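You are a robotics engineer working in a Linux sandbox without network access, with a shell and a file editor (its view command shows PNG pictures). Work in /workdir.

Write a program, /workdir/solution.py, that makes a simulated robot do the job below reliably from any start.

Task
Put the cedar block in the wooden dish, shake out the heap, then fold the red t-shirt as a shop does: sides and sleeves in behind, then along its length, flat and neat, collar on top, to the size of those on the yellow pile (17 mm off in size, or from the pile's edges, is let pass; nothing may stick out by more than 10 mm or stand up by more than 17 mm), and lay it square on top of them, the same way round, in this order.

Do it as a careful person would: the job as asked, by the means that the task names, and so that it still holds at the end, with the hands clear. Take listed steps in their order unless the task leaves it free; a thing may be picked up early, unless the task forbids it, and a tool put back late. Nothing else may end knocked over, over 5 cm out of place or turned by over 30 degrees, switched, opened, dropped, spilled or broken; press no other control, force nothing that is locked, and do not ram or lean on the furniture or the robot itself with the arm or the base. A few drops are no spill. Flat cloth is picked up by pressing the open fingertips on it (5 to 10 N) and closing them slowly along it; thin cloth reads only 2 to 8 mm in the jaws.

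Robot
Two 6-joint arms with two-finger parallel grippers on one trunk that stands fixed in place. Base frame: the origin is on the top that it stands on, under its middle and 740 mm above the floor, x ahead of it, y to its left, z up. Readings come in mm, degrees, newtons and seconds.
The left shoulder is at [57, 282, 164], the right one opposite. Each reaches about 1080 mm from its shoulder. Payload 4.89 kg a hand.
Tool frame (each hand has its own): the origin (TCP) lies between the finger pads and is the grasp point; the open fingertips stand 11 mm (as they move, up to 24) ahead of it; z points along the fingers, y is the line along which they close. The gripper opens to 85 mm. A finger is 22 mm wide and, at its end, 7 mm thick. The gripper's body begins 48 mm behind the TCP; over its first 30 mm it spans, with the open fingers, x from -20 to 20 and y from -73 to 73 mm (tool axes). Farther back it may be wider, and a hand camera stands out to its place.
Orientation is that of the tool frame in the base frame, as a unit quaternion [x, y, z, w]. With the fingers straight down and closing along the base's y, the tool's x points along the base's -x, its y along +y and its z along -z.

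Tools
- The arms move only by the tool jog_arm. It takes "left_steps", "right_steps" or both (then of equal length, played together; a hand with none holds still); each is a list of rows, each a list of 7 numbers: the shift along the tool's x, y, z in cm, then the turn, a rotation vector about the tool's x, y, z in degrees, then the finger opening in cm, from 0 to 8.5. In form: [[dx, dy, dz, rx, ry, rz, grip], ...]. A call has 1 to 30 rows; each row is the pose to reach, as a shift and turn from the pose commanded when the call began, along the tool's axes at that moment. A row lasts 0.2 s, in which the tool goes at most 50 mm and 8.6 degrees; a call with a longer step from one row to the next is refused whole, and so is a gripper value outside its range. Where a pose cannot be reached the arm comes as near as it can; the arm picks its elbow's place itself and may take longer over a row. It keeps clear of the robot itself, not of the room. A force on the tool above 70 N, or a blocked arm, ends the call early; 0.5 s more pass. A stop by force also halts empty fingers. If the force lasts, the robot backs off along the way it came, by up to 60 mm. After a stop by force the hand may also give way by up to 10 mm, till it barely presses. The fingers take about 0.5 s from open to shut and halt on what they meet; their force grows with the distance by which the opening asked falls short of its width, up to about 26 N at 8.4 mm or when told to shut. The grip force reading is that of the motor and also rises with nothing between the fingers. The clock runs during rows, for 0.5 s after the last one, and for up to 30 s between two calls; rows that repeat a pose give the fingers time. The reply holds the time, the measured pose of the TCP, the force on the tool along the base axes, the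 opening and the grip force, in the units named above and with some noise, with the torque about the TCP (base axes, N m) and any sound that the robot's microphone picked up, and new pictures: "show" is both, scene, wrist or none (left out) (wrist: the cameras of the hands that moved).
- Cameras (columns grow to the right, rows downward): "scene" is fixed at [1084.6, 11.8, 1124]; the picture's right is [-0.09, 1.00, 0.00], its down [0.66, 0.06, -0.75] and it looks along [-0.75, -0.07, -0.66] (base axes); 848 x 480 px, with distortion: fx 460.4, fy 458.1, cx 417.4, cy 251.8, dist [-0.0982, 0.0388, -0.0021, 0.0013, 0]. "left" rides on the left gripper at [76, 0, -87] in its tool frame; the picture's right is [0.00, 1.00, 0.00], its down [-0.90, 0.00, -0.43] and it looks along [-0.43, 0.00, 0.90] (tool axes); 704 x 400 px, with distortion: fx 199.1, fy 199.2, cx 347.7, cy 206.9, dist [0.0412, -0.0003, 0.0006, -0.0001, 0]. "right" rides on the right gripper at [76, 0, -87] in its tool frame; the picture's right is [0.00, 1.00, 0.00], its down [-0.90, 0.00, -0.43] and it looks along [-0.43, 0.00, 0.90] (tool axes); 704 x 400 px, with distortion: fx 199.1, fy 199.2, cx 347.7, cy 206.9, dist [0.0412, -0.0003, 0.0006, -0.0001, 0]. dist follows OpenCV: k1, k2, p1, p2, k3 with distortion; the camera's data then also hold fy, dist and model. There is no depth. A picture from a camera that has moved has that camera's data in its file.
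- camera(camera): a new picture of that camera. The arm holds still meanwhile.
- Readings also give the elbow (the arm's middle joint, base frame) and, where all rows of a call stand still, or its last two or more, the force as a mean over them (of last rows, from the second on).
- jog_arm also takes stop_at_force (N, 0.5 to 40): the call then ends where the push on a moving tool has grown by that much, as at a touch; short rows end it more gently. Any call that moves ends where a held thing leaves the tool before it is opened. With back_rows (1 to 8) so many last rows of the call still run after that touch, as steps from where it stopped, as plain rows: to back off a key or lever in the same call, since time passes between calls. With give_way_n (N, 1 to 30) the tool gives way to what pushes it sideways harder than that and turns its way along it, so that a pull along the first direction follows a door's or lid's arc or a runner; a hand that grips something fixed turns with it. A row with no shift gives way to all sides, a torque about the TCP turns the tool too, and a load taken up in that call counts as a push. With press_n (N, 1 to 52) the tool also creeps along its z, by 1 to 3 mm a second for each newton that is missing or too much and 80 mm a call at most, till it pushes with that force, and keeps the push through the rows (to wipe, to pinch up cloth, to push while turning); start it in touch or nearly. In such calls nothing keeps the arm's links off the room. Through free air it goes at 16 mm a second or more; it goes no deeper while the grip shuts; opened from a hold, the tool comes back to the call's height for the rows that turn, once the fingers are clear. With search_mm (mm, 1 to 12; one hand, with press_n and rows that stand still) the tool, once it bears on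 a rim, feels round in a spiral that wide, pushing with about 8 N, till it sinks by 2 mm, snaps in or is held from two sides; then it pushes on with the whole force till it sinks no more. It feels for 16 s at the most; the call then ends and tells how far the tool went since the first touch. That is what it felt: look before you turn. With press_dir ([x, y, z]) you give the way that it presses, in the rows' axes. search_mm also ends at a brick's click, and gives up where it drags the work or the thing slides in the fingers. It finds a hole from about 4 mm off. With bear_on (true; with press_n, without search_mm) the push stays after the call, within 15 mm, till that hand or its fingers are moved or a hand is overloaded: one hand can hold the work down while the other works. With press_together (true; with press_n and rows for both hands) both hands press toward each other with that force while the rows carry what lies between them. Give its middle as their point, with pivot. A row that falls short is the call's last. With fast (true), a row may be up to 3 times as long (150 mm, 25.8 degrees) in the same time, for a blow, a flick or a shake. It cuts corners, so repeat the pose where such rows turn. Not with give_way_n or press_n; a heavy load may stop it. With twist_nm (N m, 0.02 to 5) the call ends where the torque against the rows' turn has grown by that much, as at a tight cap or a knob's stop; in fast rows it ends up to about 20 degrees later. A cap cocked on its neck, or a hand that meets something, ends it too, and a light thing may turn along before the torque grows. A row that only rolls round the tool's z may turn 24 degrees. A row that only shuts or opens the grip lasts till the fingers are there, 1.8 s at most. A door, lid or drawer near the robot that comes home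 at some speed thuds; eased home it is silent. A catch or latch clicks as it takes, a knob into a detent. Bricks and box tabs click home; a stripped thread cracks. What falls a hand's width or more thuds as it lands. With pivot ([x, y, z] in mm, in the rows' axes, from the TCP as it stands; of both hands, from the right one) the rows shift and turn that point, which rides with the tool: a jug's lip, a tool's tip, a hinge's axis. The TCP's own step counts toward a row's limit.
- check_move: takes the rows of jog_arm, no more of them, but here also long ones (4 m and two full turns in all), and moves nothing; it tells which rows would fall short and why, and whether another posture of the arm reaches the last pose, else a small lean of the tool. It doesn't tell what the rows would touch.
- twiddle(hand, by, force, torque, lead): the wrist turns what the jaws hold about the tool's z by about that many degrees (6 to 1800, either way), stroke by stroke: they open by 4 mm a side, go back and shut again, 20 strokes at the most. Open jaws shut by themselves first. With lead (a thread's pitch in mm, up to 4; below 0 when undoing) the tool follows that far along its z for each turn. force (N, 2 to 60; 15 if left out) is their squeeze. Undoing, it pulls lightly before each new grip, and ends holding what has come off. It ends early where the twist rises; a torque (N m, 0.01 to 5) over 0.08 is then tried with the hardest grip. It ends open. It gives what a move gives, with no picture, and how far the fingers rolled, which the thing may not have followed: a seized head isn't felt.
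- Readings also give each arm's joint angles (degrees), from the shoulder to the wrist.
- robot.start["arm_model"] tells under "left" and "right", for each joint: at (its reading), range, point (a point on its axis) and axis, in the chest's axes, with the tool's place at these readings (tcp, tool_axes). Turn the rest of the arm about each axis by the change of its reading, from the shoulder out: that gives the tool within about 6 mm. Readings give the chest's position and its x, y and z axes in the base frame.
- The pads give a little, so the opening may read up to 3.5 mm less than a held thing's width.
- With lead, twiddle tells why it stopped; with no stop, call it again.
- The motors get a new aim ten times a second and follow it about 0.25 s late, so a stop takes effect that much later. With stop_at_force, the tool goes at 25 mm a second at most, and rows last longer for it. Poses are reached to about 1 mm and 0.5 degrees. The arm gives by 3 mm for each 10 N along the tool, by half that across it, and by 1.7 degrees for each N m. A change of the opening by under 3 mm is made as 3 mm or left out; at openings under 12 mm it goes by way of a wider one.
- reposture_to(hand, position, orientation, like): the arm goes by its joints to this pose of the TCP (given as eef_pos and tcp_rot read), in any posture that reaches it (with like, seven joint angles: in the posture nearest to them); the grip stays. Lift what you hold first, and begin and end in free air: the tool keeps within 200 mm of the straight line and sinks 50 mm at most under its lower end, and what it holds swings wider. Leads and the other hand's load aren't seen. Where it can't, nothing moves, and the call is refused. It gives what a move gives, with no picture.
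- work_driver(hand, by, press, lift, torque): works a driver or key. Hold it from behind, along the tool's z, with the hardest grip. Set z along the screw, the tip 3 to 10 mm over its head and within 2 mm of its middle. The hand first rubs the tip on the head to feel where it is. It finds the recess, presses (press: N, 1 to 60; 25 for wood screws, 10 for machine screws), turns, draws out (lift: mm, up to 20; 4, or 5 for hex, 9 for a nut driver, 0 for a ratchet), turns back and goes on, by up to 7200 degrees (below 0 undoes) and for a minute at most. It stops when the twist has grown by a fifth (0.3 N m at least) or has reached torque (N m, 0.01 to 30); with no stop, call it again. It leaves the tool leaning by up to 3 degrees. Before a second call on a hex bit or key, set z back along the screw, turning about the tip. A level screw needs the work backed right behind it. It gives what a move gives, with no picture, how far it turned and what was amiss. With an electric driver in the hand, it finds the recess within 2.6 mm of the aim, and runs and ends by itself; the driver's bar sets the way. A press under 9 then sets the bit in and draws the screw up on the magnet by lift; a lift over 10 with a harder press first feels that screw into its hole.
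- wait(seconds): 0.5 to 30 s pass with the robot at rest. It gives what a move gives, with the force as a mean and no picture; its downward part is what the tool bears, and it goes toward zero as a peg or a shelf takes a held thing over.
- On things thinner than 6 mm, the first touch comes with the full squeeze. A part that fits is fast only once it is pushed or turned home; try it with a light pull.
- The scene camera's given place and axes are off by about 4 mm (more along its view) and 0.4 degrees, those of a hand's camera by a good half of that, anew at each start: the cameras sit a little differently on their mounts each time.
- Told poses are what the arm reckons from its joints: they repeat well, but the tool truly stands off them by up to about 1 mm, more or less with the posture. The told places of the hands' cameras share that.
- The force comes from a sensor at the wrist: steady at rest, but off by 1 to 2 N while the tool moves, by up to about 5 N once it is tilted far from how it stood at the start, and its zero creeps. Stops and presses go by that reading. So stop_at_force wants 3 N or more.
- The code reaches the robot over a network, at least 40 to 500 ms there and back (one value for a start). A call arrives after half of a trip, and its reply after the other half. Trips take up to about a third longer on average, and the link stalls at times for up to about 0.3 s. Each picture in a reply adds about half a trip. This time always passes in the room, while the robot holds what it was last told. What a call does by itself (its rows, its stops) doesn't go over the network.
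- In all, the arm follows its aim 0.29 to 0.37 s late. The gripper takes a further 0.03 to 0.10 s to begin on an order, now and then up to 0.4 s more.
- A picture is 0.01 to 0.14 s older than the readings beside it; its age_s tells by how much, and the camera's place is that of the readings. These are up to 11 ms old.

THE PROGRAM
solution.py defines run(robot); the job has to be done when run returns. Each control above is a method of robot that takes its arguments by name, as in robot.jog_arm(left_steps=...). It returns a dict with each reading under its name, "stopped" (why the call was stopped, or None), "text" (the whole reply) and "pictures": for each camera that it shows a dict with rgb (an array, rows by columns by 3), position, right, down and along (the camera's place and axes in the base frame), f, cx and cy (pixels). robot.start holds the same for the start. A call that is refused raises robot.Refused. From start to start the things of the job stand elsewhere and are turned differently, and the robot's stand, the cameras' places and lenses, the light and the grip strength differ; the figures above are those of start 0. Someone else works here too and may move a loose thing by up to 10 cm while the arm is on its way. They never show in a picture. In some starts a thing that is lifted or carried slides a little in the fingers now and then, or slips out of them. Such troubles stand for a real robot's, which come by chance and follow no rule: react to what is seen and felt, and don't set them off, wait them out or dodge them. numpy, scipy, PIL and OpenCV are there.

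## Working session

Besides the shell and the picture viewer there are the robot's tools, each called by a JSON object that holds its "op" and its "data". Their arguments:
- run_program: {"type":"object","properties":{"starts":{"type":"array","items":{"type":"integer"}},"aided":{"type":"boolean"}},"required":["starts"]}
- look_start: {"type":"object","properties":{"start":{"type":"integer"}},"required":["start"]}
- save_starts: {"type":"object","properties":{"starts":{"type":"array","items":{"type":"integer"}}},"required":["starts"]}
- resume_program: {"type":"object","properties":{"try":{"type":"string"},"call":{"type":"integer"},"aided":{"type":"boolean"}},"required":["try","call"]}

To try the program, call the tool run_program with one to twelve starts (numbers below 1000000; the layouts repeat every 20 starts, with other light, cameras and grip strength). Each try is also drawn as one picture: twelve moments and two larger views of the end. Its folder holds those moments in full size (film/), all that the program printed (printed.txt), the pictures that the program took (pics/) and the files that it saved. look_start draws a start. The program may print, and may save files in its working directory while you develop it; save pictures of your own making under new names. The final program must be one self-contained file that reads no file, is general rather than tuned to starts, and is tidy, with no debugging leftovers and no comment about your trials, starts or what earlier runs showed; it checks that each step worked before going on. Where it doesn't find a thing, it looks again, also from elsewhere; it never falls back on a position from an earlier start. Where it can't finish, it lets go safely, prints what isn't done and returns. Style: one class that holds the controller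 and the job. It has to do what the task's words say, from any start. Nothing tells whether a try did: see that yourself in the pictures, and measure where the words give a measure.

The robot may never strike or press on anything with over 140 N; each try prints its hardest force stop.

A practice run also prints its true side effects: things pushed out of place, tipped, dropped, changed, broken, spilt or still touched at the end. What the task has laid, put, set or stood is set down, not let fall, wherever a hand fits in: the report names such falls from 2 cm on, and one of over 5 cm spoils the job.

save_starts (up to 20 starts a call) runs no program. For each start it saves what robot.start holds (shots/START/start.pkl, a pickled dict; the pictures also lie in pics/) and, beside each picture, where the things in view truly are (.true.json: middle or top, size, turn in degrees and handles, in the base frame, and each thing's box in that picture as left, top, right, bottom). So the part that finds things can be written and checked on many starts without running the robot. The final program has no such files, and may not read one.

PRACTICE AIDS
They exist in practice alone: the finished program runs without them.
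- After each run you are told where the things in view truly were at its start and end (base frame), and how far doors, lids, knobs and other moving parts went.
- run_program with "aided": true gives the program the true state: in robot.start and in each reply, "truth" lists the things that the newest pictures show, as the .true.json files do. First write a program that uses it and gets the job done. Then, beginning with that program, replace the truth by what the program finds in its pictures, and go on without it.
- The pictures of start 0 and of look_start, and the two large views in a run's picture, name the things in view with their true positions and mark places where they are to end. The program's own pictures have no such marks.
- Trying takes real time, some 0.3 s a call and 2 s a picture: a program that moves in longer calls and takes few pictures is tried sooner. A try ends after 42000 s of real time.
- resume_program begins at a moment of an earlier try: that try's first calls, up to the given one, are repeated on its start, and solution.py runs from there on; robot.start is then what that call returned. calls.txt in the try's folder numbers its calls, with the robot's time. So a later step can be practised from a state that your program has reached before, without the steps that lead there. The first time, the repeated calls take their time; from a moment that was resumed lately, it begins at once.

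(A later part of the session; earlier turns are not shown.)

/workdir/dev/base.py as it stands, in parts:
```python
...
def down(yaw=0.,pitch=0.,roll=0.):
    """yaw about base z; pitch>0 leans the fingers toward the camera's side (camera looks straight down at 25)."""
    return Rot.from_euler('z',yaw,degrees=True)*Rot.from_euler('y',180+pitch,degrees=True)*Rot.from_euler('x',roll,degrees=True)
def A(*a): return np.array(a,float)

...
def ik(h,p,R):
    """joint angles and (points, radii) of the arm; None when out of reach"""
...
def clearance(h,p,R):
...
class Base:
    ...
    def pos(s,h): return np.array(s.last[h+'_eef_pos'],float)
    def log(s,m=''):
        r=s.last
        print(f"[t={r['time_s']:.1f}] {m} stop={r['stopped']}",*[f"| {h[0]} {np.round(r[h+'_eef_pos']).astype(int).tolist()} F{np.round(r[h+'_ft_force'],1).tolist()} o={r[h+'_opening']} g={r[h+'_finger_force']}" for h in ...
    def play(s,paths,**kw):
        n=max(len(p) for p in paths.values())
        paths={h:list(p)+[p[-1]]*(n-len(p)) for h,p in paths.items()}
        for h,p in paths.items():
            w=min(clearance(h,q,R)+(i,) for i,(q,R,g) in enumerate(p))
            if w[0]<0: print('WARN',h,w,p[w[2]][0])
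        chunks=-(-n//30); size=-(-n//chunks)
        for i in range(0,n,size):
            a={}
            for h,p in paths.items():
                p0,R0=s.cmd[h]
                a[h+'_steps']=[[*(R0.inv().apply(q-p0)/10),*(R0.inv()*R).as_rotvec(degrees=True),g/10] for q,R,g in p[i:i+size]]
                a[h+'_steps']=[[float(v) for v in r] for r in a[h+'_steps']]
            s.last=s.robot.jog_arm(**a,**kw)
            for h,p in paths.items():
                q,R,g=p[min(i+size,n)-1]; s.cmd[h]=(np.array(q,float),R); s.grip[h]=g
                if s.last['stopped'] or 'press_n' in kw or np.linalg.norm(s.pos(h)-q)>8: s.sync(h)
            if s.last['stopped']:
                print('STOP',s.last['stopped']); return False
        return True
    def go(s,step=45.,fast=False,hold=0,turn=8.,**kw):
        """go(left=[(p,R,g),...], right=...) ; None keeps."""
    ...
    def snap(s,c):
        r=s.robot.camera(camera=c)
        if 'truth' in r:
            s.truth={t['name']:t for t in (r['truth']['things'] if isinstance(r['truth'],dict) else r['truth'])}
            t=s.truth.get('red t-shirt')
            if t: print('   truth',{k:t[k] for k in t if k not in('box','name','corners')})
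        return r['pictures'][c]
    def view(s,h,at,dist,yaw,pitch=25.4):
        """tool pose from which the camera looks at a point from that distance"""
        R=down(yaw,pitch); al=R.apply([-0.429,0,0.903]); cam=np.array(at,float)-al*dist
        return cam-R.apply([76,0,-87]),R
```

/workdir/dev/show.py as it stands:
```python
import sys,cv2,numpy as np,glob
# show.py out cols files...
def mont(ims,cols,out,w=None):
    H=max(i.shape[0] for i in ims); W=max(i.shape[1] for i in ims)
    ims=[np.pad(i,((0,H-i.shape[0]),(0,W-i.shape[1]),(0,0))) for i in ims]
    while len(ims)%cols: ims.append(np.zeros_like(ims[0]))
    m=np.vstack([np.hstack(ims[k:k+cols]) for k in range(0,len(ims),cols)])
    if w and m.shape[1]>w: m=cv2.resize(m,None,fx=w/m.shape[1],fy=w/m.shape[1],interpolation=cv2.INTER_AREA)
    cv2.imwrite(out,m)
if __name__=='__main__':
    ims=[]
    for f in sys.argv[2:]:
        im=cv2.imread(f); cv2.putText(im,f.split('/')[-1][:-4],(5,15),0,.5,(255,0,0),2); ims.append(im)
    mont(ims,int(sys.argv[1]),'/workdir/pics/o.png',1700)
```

View /workdir/pics/o.png

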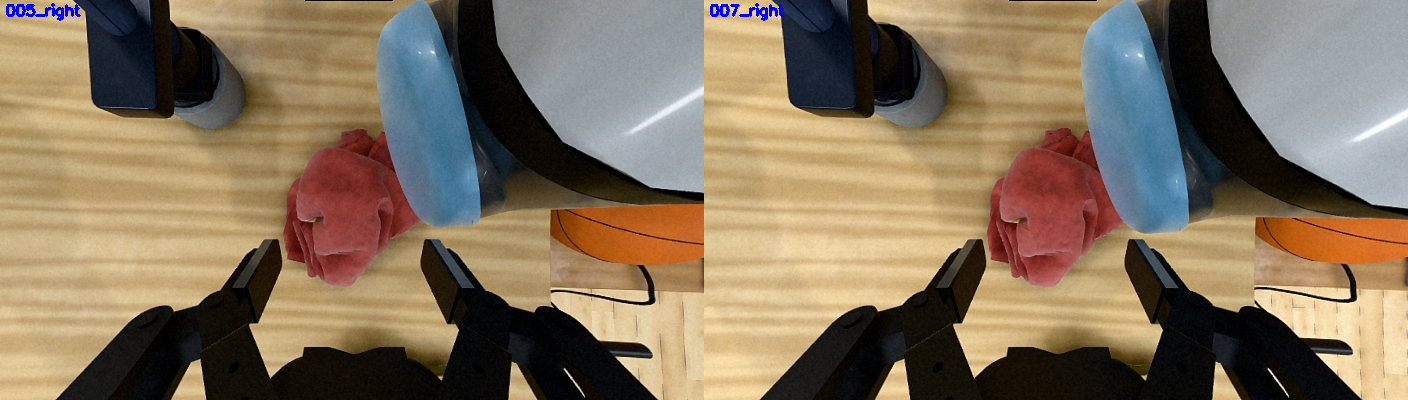

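```bash
cd /workdir; python3 - <<'E'
s=open('dev/base.py').read()
s=s.replace("            for h,p in paths.items():\n                q,R,g=p[min","""            for l in s.last['text'].split('\\n'):
                if not l.startswith(('time_s','left_','right_','chest','left joints','right joints','picture','stops so','hardest')) and l.strip(): print('  TEXT',l[:300])
            for h,p in paths.items():
                q,R,g=p[min""")
open('dev/base.py','w').write(s)
E
cat > dev/e1.py <<'E'
def run(robot):
    s=Base(robot)
    s.snap('scene'); c=A(*s.truth['red t-shirt']['centre'])
    s.go(left=[(A(580,500,380),down(10)),(A(430,780,380),down(40))])
    p,R=s.view('right',c,260,0,25)
    s.go(right=[(A(400,0,300),down(0,25)),(p,R)]); s.log('b'); s.snap('right')
    p,R=s.view('right',c+[-30,0,0],210,0,0)
    s.go(right=(p,R)); s.log('b'); s.snap('right')
    s.go(right=[(A(c[0],c[1],220),down(0,10)),(A(c[0],c[1],70),)]); s.log('c')
    s.go(right=(None,None,0),hold=3); s.log('closed')
    print(time.time()-s.t0)
    s.go(right=[(A(c[0],c[1],300),),(A(380,-60,520),down(0))],hold=3); s.log('up')
    s.go(left=[(A(580,500,380),down(0)),(A(480,260,250),down(-105,-50))]); s.log('up')
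    print(time.time()-s.t0)
    s.snap('right'); s.snap('scene'); s.snap('left')
    print(time.time()-s.t0)
E
cat dev/base.py dev/e1.py > solution.py; python3 - <<'E'
import sys; sys.path.insert(0,'/workdir/dev')
from base import *
print(clearance('left',A(430,780,380),down(40)),ik('left',A(430,780,380),down(40)))
E
```

```text
(np.float64(63.56443185566664), 'wall') (array([-59.25978449,   1.0704347 ,  84.08960132,  85.16003602,
        90.        , -19.25978449]), {'elbow': array([ 64.0583215 , 426.82407699, 588.92583118]), 'elbow_in': array([182.66845393, 356.28588532, 588.92583118]), 'w1': array([263.71321077, 762.54423507, 622.        ]), 'w2': array([378.88536836, 694.05062867, 622.        ]), 'w3': array([430., 780., 622.]), 'tcp': array([430., 780., 380.]), 'cam': array([371.78062232, 731.14814166, 467.        ])})
```

{"op": "run_program", "data": {"starts": [0], "aided": true}}

```text
start 0: the program ran to its end; ended at 28 s after 13 calls; force stops 0; side effects: none; picture: runs/004_start0/film.png
truly, at the start (base frame, mm): cedar block middle [489.0, 259.0, 51.0], turned 94.0 degrees; wooden dish top [442.0, -495.0, 5.0], turned 85.0 degrees; red t-shirt middle [159.0, 197.0, 31.0], its own corners (two of the hem, then the upper outer ends) [[227.0, 200.0, 2.0], [169.0, 195.0, 2.0], [124.0, 295.0, 1.0], [214.0, 123.0, 1.0]], the middle of its top edge [59.0, 205.0, 2.0], 20% lying open; folded child t-shirt middle [471.0, 262.0, 31.0], turned 80.0 degrees; folded child t-shirt middle [474.0, 265.0, 10.0], turned 78.0 degrees
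truly, at the end (base frame, mm): cedar block middle [489.0, 259.0, 51.0], turned 94.0 degrees; wooden dish top [442.0, -495.0, 5.0], turned 85.0 degrees; red t-shirt middle [159.0, 197.0, 31.0], its own corners (two of the hem, then the upper outer ends) [[227.0, 200.0, 2.0], [169.0, 195.0, 2.0], [124.0, 295.0, 1.0], [214.0, 123.0, 1.0]], the middle of its top edge [59.0, 205.0, 2.0], 20% lying open; folded child t-shirt middle [471.0, 262.0, 31.0], turned 80.0 degrees; folded child t-shirt middle [474.0, 265.0, 10.0], turned 78.0 degrees
   truth {'centre': [159.0, 197.0, 31.0], 'top_z': 106.0, 'own_corners': [[227.0, 200.0, 2.0], [169.0, 195.0, 2.0], [124.0, 295.0, 1.0], [214.0, 123.0, 1.0]], 'lies_open': 0.2, 'neck': [59.0, 205.0, 2.0]}
  TEXT right hand out of reach, approached as far as the arm can: row 14 (row 14: the arm would meet the other arm; short by 11.0 mm and 0.0 degrees)
[t=8.5] b stop=None | l [430, 780, 380] F[0.2, -0.3, -0.3] o=85.0 g=0.0 | r [196, 190, 184] F[0.4, -0.1, 0.6] o=85.0 g=0.1
   truth {'centre': [159.0, 197.0, 31.0], 'top_z': 106.0, 'own_corners': [[227.0, 200.0, 2.0], [169.0, 195.0, 2.0], [124.0, 295.0, 1.0], [214.0, 123.0, 1.0]], 'lies_open': 0.2, 'neck': [59.0, 205.0, 2.0]}
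  TEXT right hand out of reach, approached as far as the arm can: row 1 (row 1: the arm would meet the other arm; short by 23.0 mm and 6.0 degrees)
[t=10.6] b stop=None | l [430, 780, 380] F[0.1, -0.6, -0.3] o=85.0 g=0.0 | r [196, 190, 183] F[1.4, 0.0, 0.4] o=85.0 g=0.1
   truth {'centre': [159.0, 197.0, 31.0], 'top_z': 106.0, 'own_corners': [[227.0, 200.0, 2.0], [169.0, 195.0, 2.0], [124.0, 295.0, 1.0], [214.0, 123.0, 1.0]], 'lies_open': 0.2, 'neck': [59.0, 205.0, 2.0]}
  TEXT right hand out of reach, approached as far as the arm can: row 1 (row 1: the arm would meet the other arm; short by 25.0 mm and 7.0 degrees)
[t=12.7] c stop=None | l [430, 780, 380] F[0.3, -0.3, -0.3] o=85.0 g=0.1 | r [194, 190, 184] F[0.9, 0.3, 0.1] o=85.0 g=0.0
[t=15.3] closed stop=None | l [430, 780, 380] F[0.3, -0.4, -0.4] o=85.0 g=0.0 | r [195, 190, 184] F[0.5, 0.8, 0.2] o=0.0 g=18.8
12.690088272094727
[t=19.5] up stop=None | l [430, 780, 380] F[0.5, -0.4, -0.4] o=85.0 g=0.1 | r [378, -62, 520] F[1.0, 0.1, -0.6] o=0.0 g=18.9
[t=25.4] up stop=None | l [480, 260, 250] F[2.9, -1.9, 0.5] o=85.0 g=0.1 | r [378, -62, 520] F[1.1, -0.2, -0.6] o=0.0 g=19.0
19.9752995967865
   truth {'centre': [159.0, 197.0, 31.0], 'top_z': 106.0, 'own_corners': [[227.0, 200.0, 2.0], [169.0, 195.0, 2.0], [124.0, 295.0, 1.0], [214.0, 123.0, 1.0]], 'lies_open': 0.2, 'neck': [59.0, 205.0, 2.0]}
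   truth {'centre': [159.0, 197.0, 31.0], 'top_z': 106.0, 'own_corners': [[227.0, 200.0, 2.0], [169.0, 195.0, 2.0], [124.0, 295.0, 1.0], [214.0, 123.0, 1.0]], 'lies_open': 0.2, 'neck': [59.0, 205.0, 2.0]}
   truth {'centre': [159.0, 197.0, 31.0], 'top_z': 106.0, 'own_corners': [[227.0, 200.0, 2.0], [169.0, 195.0, 2.0], [124.0, 295.0, 1.0], [214.0, 123.0, 1.0]], 'lies_open': 0.2, 'neck': [59.0, 205.0, 2.0]}
23.390970468521118
```

```bash
cd /workdir; d=$(ls -d runs/* | tail -1); python3 dev/show.py 2 $(ls $d/pics/*.png | tail -5)
```

```text
(no output)
```

View /workdir/pics/o.png

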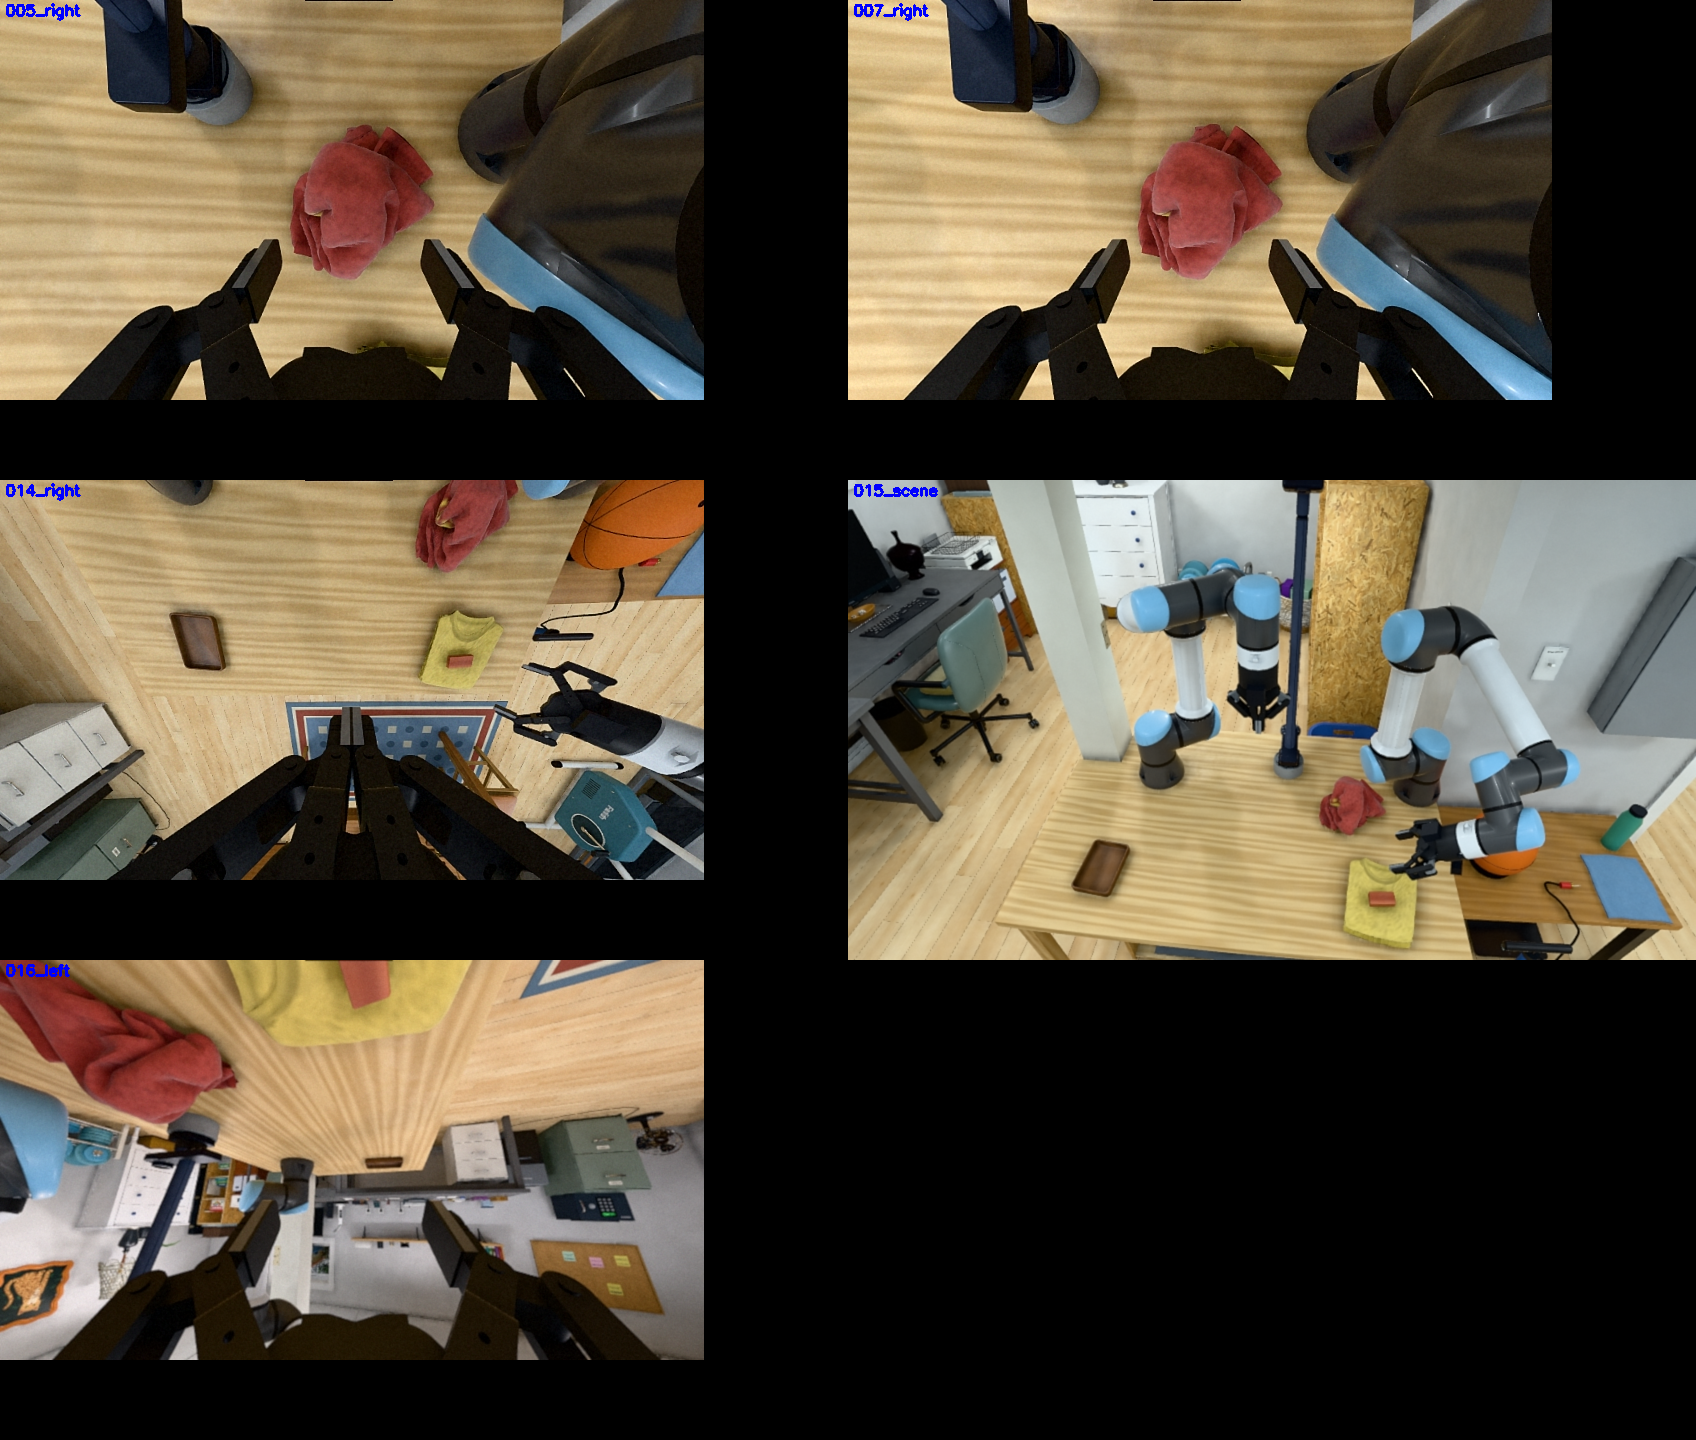

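```bash
cd /workdir; cat > dev/e1.py <<'E'
def run(robot):
    s=Base(robot)
    s.snap('scene'); c=A(*s.truth['red t-shirt']['centre'])
    s.go(left=[(A(580,500,380),down(10)),(A(380,830,300),down(40))])
    R=down(100,-15)
    s.go(right=[(A(400,0,300),down(60,0)),(A(c[0],c[1]-20,200),R)]); s.log('b'); s.snap('right')
    s.go(right=[(A(c[0],c[1],70),)]); s.log('c')
    s.go(right=(None,None,0),hold=3); s.log('closed')
    print(time.time()-s.t0)
    s.go(right=[(A(c[0]+30,c[1]-50,300),),(A(380,-60,520),down(90))],hold=3); s.log('up')
    s.go(left=[(A(580,500,380),down(0)),(A(480,260,250),down(-105,-50))]); s.log('up')
    print(time.time()-s.t0)
    s.snap('right'); s.snap('scene'); s.snap('left')
    print(time.time()-s.t0)
E
cat dev/base.py dev/e1.py > solution.py
```

```text
(no output)
```

{"op": "run_program", "data": {"starts": [0], "aided": true}}

```text
start 0: the program ran to its end; ended at 33 s after 11 calls; force stops 0; side effects: child tee is still touched; picture: runs/005_start0/film.png
truly, at the start (base frame, mm): cedar block middle [489.0, 259.0, 51.0], turned 94.0 degrees; wooden dish top [442.0, -495.0, 5.0], turned 85.0 degrees; red t-shirt middle [159.0, 197.0, 31.0], its own corners (two of the hem, then the upper outer ends) [[227.0, 200.0, 2.0], [169.0, 195.0, 2.0], [124.0, 295.0, 1.0], [214.0, 123.0, 1.0]], the middle of its top edge [59.0, 205.0, 2.0], 20% lying open; folded child t-shirt middle [471.0, 262.0, 31.0], turned 80.0 degrees; folded child t-shirt middle [474.0, 265.0, 10.0], turned 78.0 degrees
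truly, at the end (base frame, mm): cedar block middle [489.0, 259.0, 51.0], turned 94.0 degrees; wooden dish top [442.0, -495.0, 5.0], turned 85.0 degrees; red t-shirt middle [380.0, -80.0, 410.0], its own corners (two of the hem, then the upper outer ends) [[392.0, -77.0, 338.0], [363.0, -42.0, 305.0], [319.0, -119.0, 301.0], [449.0, -80.0, 293.0]], the middle of its top edge [381.0, -138.0, 334.0], 15% lying open; folded child t-shirt middle [471.0, 262.0, 31.0], turned 80.0 degrees; folded child t-shirt middle [474.0, 265.0, 10.0], turned 78.0 degrees
   truth {'centre': [159.0, 197.0, 31.0], 'top_z': 106.0, 'own_corners': [[227.0, 200.0, 2.0], [169.0, 195.0, 2.0], [124.0, 295.0, 1.0], [214.0, 123.0, 1.0]], 'lies_open': 0.2, 'neck': [59.0, 205.0, 2.0]}
[t=10.0] b stop=None | l [380, 829, 300] F[0.5, -0.4, -0.3] o=85.0 g=0.0 | r [158, 177, 199] F[0.8, -0.2, 1.1] o=85.0 g=0.1
   truth {'centre': [159.0, 197.0, 31.0], 'top_z': 106.0, 'own_corners': [[227.0, 200.0, 2.0], [169.0, 195.0, 2.0], [124.0, 295.0, 1.0], [214.0, 123.0, 1.0]], 'lies_open': 0.2, 'neck': [59.0, 205.0, 2.0]}
[t=12.6] c stop=None | l [381, 829, 300] F[0.6, -0.3, -0.4] o=85.0 g=0.0 | r [159, 197, 70] F[0.5, 0.3, 1.9] o=85.0 g=0.1
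[t=19.4] closed stop=None | l [381, 829, 300] F[0.6, -0.6, -0.4] o=85.0 g=0.1 | r [159, 197, 70] F[0.9, 0.0, 1.9] o=7.0 g=2.7
95.03867793083191
[t=23.9] up stop=None | l [381, 829, 300] F[0.8, -0.4, -0.2] o=85.0 g=0.0 | r [380, -60, 520] F[0.8, 0.0, 0.4] o=4.7 g=25.7
[t=30.9] up stop=None | l [480, 261, 250] F[3.2, -1.6, 0.3] o=85.0 g=0.1 | r [380, -60, 520] F[0.8, -0.4, 0.0] o=4.7 g=25.6
208.1133189201355
   truth {'centre': [380.0, -80.0, 410.0], 'top_z': 538.0, 'own_corners': [[392.0, -77.0, 338.0], [363.0, -42.0, 305.0], [319.0, -119.0, 301.0], [449.0, -80.0, 293.0]], 'lies_open': 0.15, 'neck': [381.0, -138.0, 334.0]}
   truth {'centre': [380.0, -80.0, 410.0], 'top_z': 538.0, 'own_corners': [[392.0, -77.0, 338.0], [363.0, -42.0, 305.0], [319.0, -119.0, 301.0], [449.0, -80.0, 293.0]], 'lies_open': 0.15, 'neck': [381.0, -138.0, 334.0]}
   truth {'centre': [380.0, -80.0, 410.0], 'top_z': 538.0, 'own_corners': [[392.0, -77.0, 338.0], [363.0, -42.0, 305.0], [319.0, -119.0, 301.0], [449.0, -80.0, 293.0]], 'lies_open': 0.15, 'neck': [381.0, -138.0, 334.0]}
226.79646229743958
```

```bash
cd /workdir; d=$(ls -d runs/* | tail -1); python3 dev/show.py 2 $(ls $d/pics/*.png | tail -4)
```

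```text
(no output)
```

View /workdir/pics/o.png

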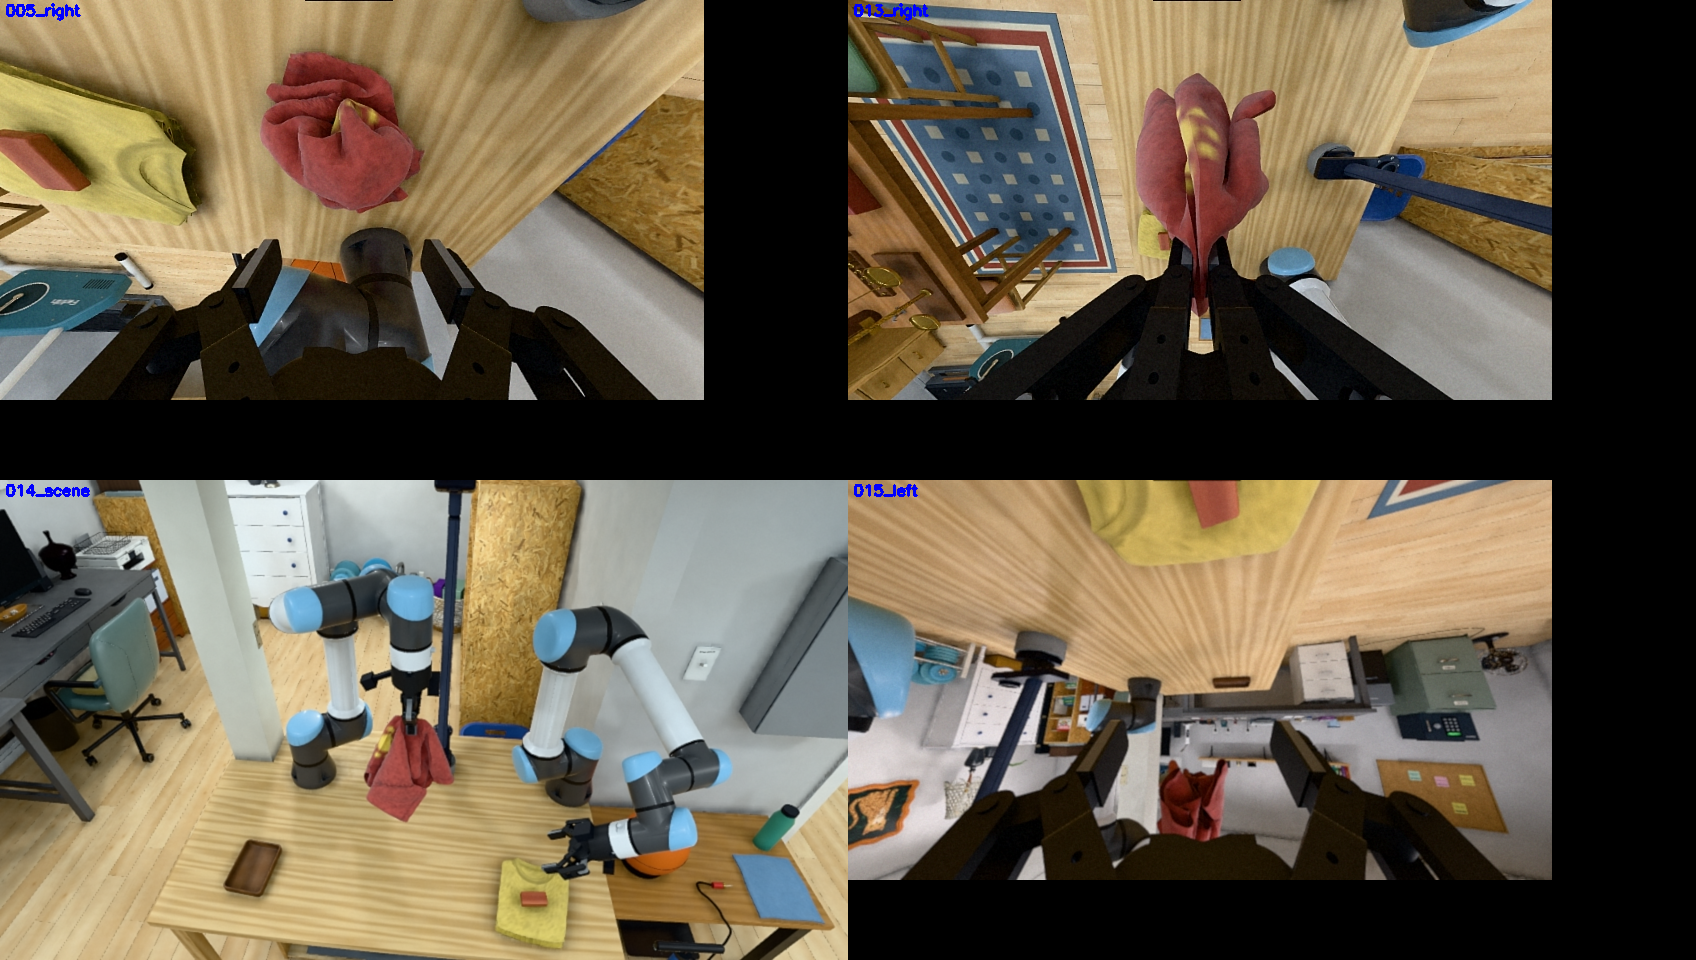

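```bash
cd /workdir; which gcc g++ cc clang tcc rustc as ld; python3 --version; python3 -c "import numba" ; python3 -c "import matplotlib"; python3 - <<'E'
import sys; sys.path.insert(0,'/workdir/dev')
from base import *
for h,sg in (('right',1),('left',-1)):
  for P in [(400,-50,620),(480,-100,620),(550,-50,620),(480,0,620),(400,50,620),(400,-200,500),(500,-200,500),(300,-200,500),(200,-200,300),(120,-200,20),(120,-300,20),(200,-300,20),(500,100,20),(500,250,20),(500,330,20),(120,100,20)]:
    p=A(P[0],P[1]*sg,P[2]); az=np.degrees(np.arctan2(P[1]+420,P[0]-60))-13
    print(h,p,[(pit,int(clearance(h,p,down(az*sg,pit))[0]),clearance(h,p,down(az*sg,pit))[1]) for pit in (30,0,-30,-45,-60,-80)])
E
```

```text
Python 3.13.15
right [400. -50. 620.] [(30, -999, 'reach'), (0, 117, 'joint'), (-30, 8, 'pillar'), (-45, -20, 'pillar'), (-60, -37, 'pillar'), (-80, -41, 'pillar')]
right [ 480. -100.  620.] [(30, -999, 'reach'), (0, 65, 'joint'), (-30, 27, 'pillar'), (-45, 5, 'pillar'), (-60, -6, 'pillar'), (-80, -8, 'pillar')]
right [550. -50. 620.] [(30, -999, 'reach'), (0, -999, 'reach'), (-30, 67, 'pillar'), (-45, 37, 'pillar'), (-60, 22, 'pillar'), (-80, 22, 'pillar')]
right [480.   0. 620.] [(30, -999, 'reach'), (0, -999, 'reach'), (-30, 58, 'pillar'), (-45, 25, 'pillar'), (-60, 6, 'pillar'), (-80, 5, 'pillar')]
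right [400.  50. 620.] [(30, -999, 'reach'), (0, -999, 'reach'), (-30, 51, 'pillar'), (-45, 11, 'pillar'), (-60, -10, 'pillar'), (-80, -12, 'pillar')]
right [ 400. -200.  500.] [(30, 71, 'pillar'), (0, 24, 'pillar'), (-30, 4, 'pillar'), (-45, 5, 'pillar'), (-60, 14, 'pillar'), (-80, 30, 'pillar')]
right [ 500. -200.  500.] [(30, 147, 'pillar'), (0, 44, 'pillar'), (-30, 21, 'pillar'), (-45, 16, 'pillar'), (-60, 14, 'pillar'), (-80, 19, 'pillar')]
right [ 300. -200.  500.] [(30, 36, 'pillar'), (0, -5, 'pillar'), (-30, -7, 'pillar'), (-45, 35, 'pillar'), (-60, -999, 'reach'), (-80, -999, 'reach')]
right [ 200. -200.  300.] [(30, -24, 'pillar'), (0, -76, 'pillar'), (-30, 33, 'pillar'), (-45, -999, 'reach'), (-60, -999, 'reach'), (-80, -999, 'reach')]
right [ 120. -200.   20.] [(30, 37, 'pillar'), (0, -73, 'pillar'), (-30, -999, 'reach'), (-45, -999, 'reach'), (-60, -999, 'reach'), (-80, -999, 'reach')]
right [ 120. -300.   20.] [(30, -16, 'pillar'), (0, -999, 'reach'), (-30, -999, 'reach'), (-45, -999, 'reach'), (-60, -999, 'reach'), (-80, -999, 'reach')]
right [ 200. -300.   20.] [(30, 32, 'pillar'), (0, -12, 'joint'), (-30, -999, 'reach'), (-45, -999, 'reach'), (-60, -999, 'reach'), (-80, -999, 'reach')]
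right [500. 100.  20.] [(30, 174, 'table'), (0, 202, 'table'), (-30, 119, 'table'), (-45, 60, 'table'), (-60, -5, 'table'), (-80, -96, 'table')]
right [500. 250.  20.] [(30, -999, 'reach'), (0, 184, 'pole'), (-30, 119, 'table'), (-45, 60, 'table'), (-60, -5, 'table'), (-80, -96, 'table')]
right [500. 330.  20.] [(30, -999, 'reach'), (0, 169, 'pole'), (-30, 119, 'table'), (-45, 60, 'table'), (-60, -5, 'table'), (-80, -96, 'table')]
right [120. 100.  20.] [(30, 95, 'pole'), (0, 56, 'pole'), (-30, 47, 'pole'), (-45, 38, 'pole'), (-60, -5, 'table'), (-80, -96, 'table')]
left [400.  50. 620.] [(30, -999, 'reach'), (0, 117, 'joint'), (-30, -1, 'wall'), (-45, -58, 'wall'), (-60, -78, 'wall'), (-80, -78, 'wall')]
left [480. 100. 620.] [(30, -999, 'reach'), (0, 65, 'joint'), (-30, 23, 'wall'), (-45, -33, 'wall'), (-60, -61, 'wall'), (-80, -63, 'wall')]
left [550.  50. 620.] [(30, -999, 'reach'), (0, -999, 'reach'), (-30, 113, 'wall'), (-45, 51, 'wall'), (-60, 17, 'wall'), (-80, 15, 'wall')]
left [480.   0. 620.] [(30, -999, 'reach'), (0, -999, 'reach'), (-30, 91, 'wall'), (-45, 30, 'wall'), (-60, -3, 'wall'), (-80, -5, 'wall')]
left [400. -50. 620.] [(30, -999, 'reach'), (0, -999, 'reach'), (-30, 76, 'wall'), (-45, 18, 'wall'), (-60, -13, 'wall'), (-80, -15, 'wall')]
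left [400. 200. 500.] [(30, 131, 'wall'), (0, -8, 'wall'), (-30, -50, 'wall'), (-45, -49, 'wall'), (-60, -40, 'wall'), (-80, -24, 'wall')]
left [500. 200. 500.] [(30, 155, 'joint'), (0, 74, 'wall'), (-30, -32, 'wall'), (-45, -38, 'wall'), (-60, -40, 'wall'), (-80, -35, 'wall')]
left [300. 200. 500.] [(30, 46, 'wall'), (0, -60, 'wall'), (-30, -62, 'wall'), (-45, -19, 'wall'), (-60, -999, 'reach'), (-80, -999, 'reach')]
left [200. 200. 300.] [(30, -57, 'wall'), (0, -78, 'wall'), (-30, -21, 'wall'), (-45, -999, 'reach'), (-60, -999, 'reach'), (-80, -999, 'reach')]
left [120. 200.  20.] [(30, 56, 'wall'), (0, -78, 'wall'), (-30, -999, 'reach'), (-45, -999, 'reach'), (-60, -999, 'reach'), (-80, -999, 'reach')]
left [120. 300.  20.] [(30, -71, 'wall'), (0, -999, 'reach'), (-30, -999, 'reach'), (-45, -999, 'reach'), (-60, -999, 'reach'), (-80, -999, 'reach')]
left [200. 300.  20.] [(30, 9, 'wall'), (0, -12, 'joint'), (-30, -999, 'reach'), (-45, -999, 'reach'), (-60, -999, 'reach'), (-80, -999, 'reach')]
left [ 500. -100.   20.] [(30, 174, 'table'), (0, 202, 'table'), (-30, 119, 'table'), (-45, 60, 'table'), (-60, -5, 'table'), (-80, -96, 'table')]
left [ 500. -250.   20.] [(30, -999, 'reach'), (0, 184, 'pole'), (-30, 119, 'table'), (-45, 60, 'table'), (-60, -5, 'table'), (-80, -96, 'table')]
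left [ 500. -330.   20.] [(30, -999, 'reach'), (0, 169, 'pole'), (-30, 119, 'table'), (-45, 60, 'table'), (-60, -5, 'table'), (-80, -96, 'table')]
left [ 120. -100.   20.] [(30, 95, 'pole'), (0, 56, 'pole'), (-30, 47, 'pole'), (-45, 38, 'pole'), (-60, -5, 'table'), (-80, -96, 'table')]which: no gcc in (/usr/local/sbin:/usr/local/bin:/usr/sbin:/usr/bin:/sbin:/bin)
which: no g++ in (/usr/local/sbin:/usr/local/bin:/usr/sbin:/usr/bin:/sbin:/bin)
which: no cc in (/usr/local/sbin:/usr/local/bin:/usr/sbin:/usr/bin:/sbin:/bin)
which: no clang in (/usr/local/sbin:/usr/local/bin:/usr/sbin:/usr/bin:/sbin:/bin)
which: no tcc in (/usr/local/sbin:/usr/local/bin:/usr/sbin:/usr/bin:/sbin:/bin)
which: no rustc in (/usr/local/sbin:/usr/local/bin:/usr/sbin:/usr/bin:/sbin:/bin)
which: no as in (/usr/local/sbin:/usr/local/bin:/usr/sbin:/usr/bin:/sbin:/bin)
which: no ld in (/usr/local/sbin:/usr/local/bin:/usr/sbin:/usr/bin:/sbin:/bin)
Traceback (most recent call last):
  File "<string>", line 1, in <module>
    import numba
ModuleNotFoundError: No module named 'numba'
Traceback (most recent call last):
  File "<string>", line 1, in <module>
    import matplotlib
ModuleNotFoundError: No module named 'matplotlib'
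```

```bash
cd /workdir; cat >> dev/base.py <<'E'
    def shirt(s,c='scene'):
        s.snap(c); t=s.truth['red t-shirt']
        return np.array(t['own_corners']+[t['neck'],t['centre']])
def ext(w):
    return 24-57*(1-np.sqrt(1-((w/2-5)/57)**2))
E
cat > dev/e1.py <<'E'
def run(robot):
    s=Base(robot)
    var={488:0,524:1,492:2}[int(robot.start['left_eef_pos'][0])]
    K=s.shirt(); c=K[5]; p=K[3][:2]+(c-K[3])[:2]/np.linalg.norm((c-K[3])[:2])*12
    s.go(left=[(A(580,500,380),down(10)),(A(380,830,300),down(40))])
    R=down(60); w=[50,50,70][var]
    s.go(right=[(A(400,0,300),down(60,0)),(A(*p,160),R,w)]); s.snap('right')
    s.go(right=(A(*p,ext(w)+25),)); s.log('above')
    s.go(right=(A(*p,ext(w)-5),),step=5,stop_at_force=4); s.log('touch')
    if var==0:
        z=s.pos('right')[2]-ext(w)-1
        s.play({'right':[(A(*p,z+ext(g)),R,g) for g in (50,40,30,20,10,0)]})
    else:
        q=s.cmd['right'][0]
        s.play({'right':[(q,R,g) for g in [w]+list(np.linspace(w,0,8))]},press_n=7)
    s.log('closed'); s.snap('right'); print(time.time()-s.t0)
    s.go(right=[(A(*p,150),),(A(300,40,400),),(A(400,-50,600),down(45))],hold=3); s.log('up')
    K=s.shirt()
    if K[3][2]<400: return
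    Rl=down(-60,-45); t=K[2]; z=Rl.apply([0,0,1])
    s.go(left=[(A(580,500,380),down(0)),(A(450,200,300),down(-60,-20)),(t-z*130,Rl)]); s.log('look'); K=s.shirt('left'); t=K[2]
    s.go(left=(t+z*5,)); s.go(left=(None,None,0)); s.log('closed'); s.snap('left'); print(time.time()-s.t0)
    s.go(left=[(A(400,130,300),down(-30,-20)),(A(520,130,480),down(0,0))],right=[(A(420,-150,560),down(30)),(A(520,-290,480),down(0))],hold=2); s.log('spread'); s.shirt()
    for k in range(4):
        s.go(right=(s.cmd['right'][0]+[0,-20,0],),left=()); s.log('stretch')
        if s.last['right_ft_force'][1]-s.last['left_ft_force'][1]>5: break
    s.shirt(); print(time.time()-s.t0)
    yl,yr=s.cmd['left'][0][1],s.cmd['right'][0][1]
    s.go(left=[(A(600,yl,440),),(A(330,yl,60),)],right=[(A(600,yr,440),),(A(330,yr,60),)]); s.log('laid'); s.shirt()
    print(time.time()-s.t0)
E
cat dev/base.py dev/e1.py > solution.py
```

```text
(no output)
```

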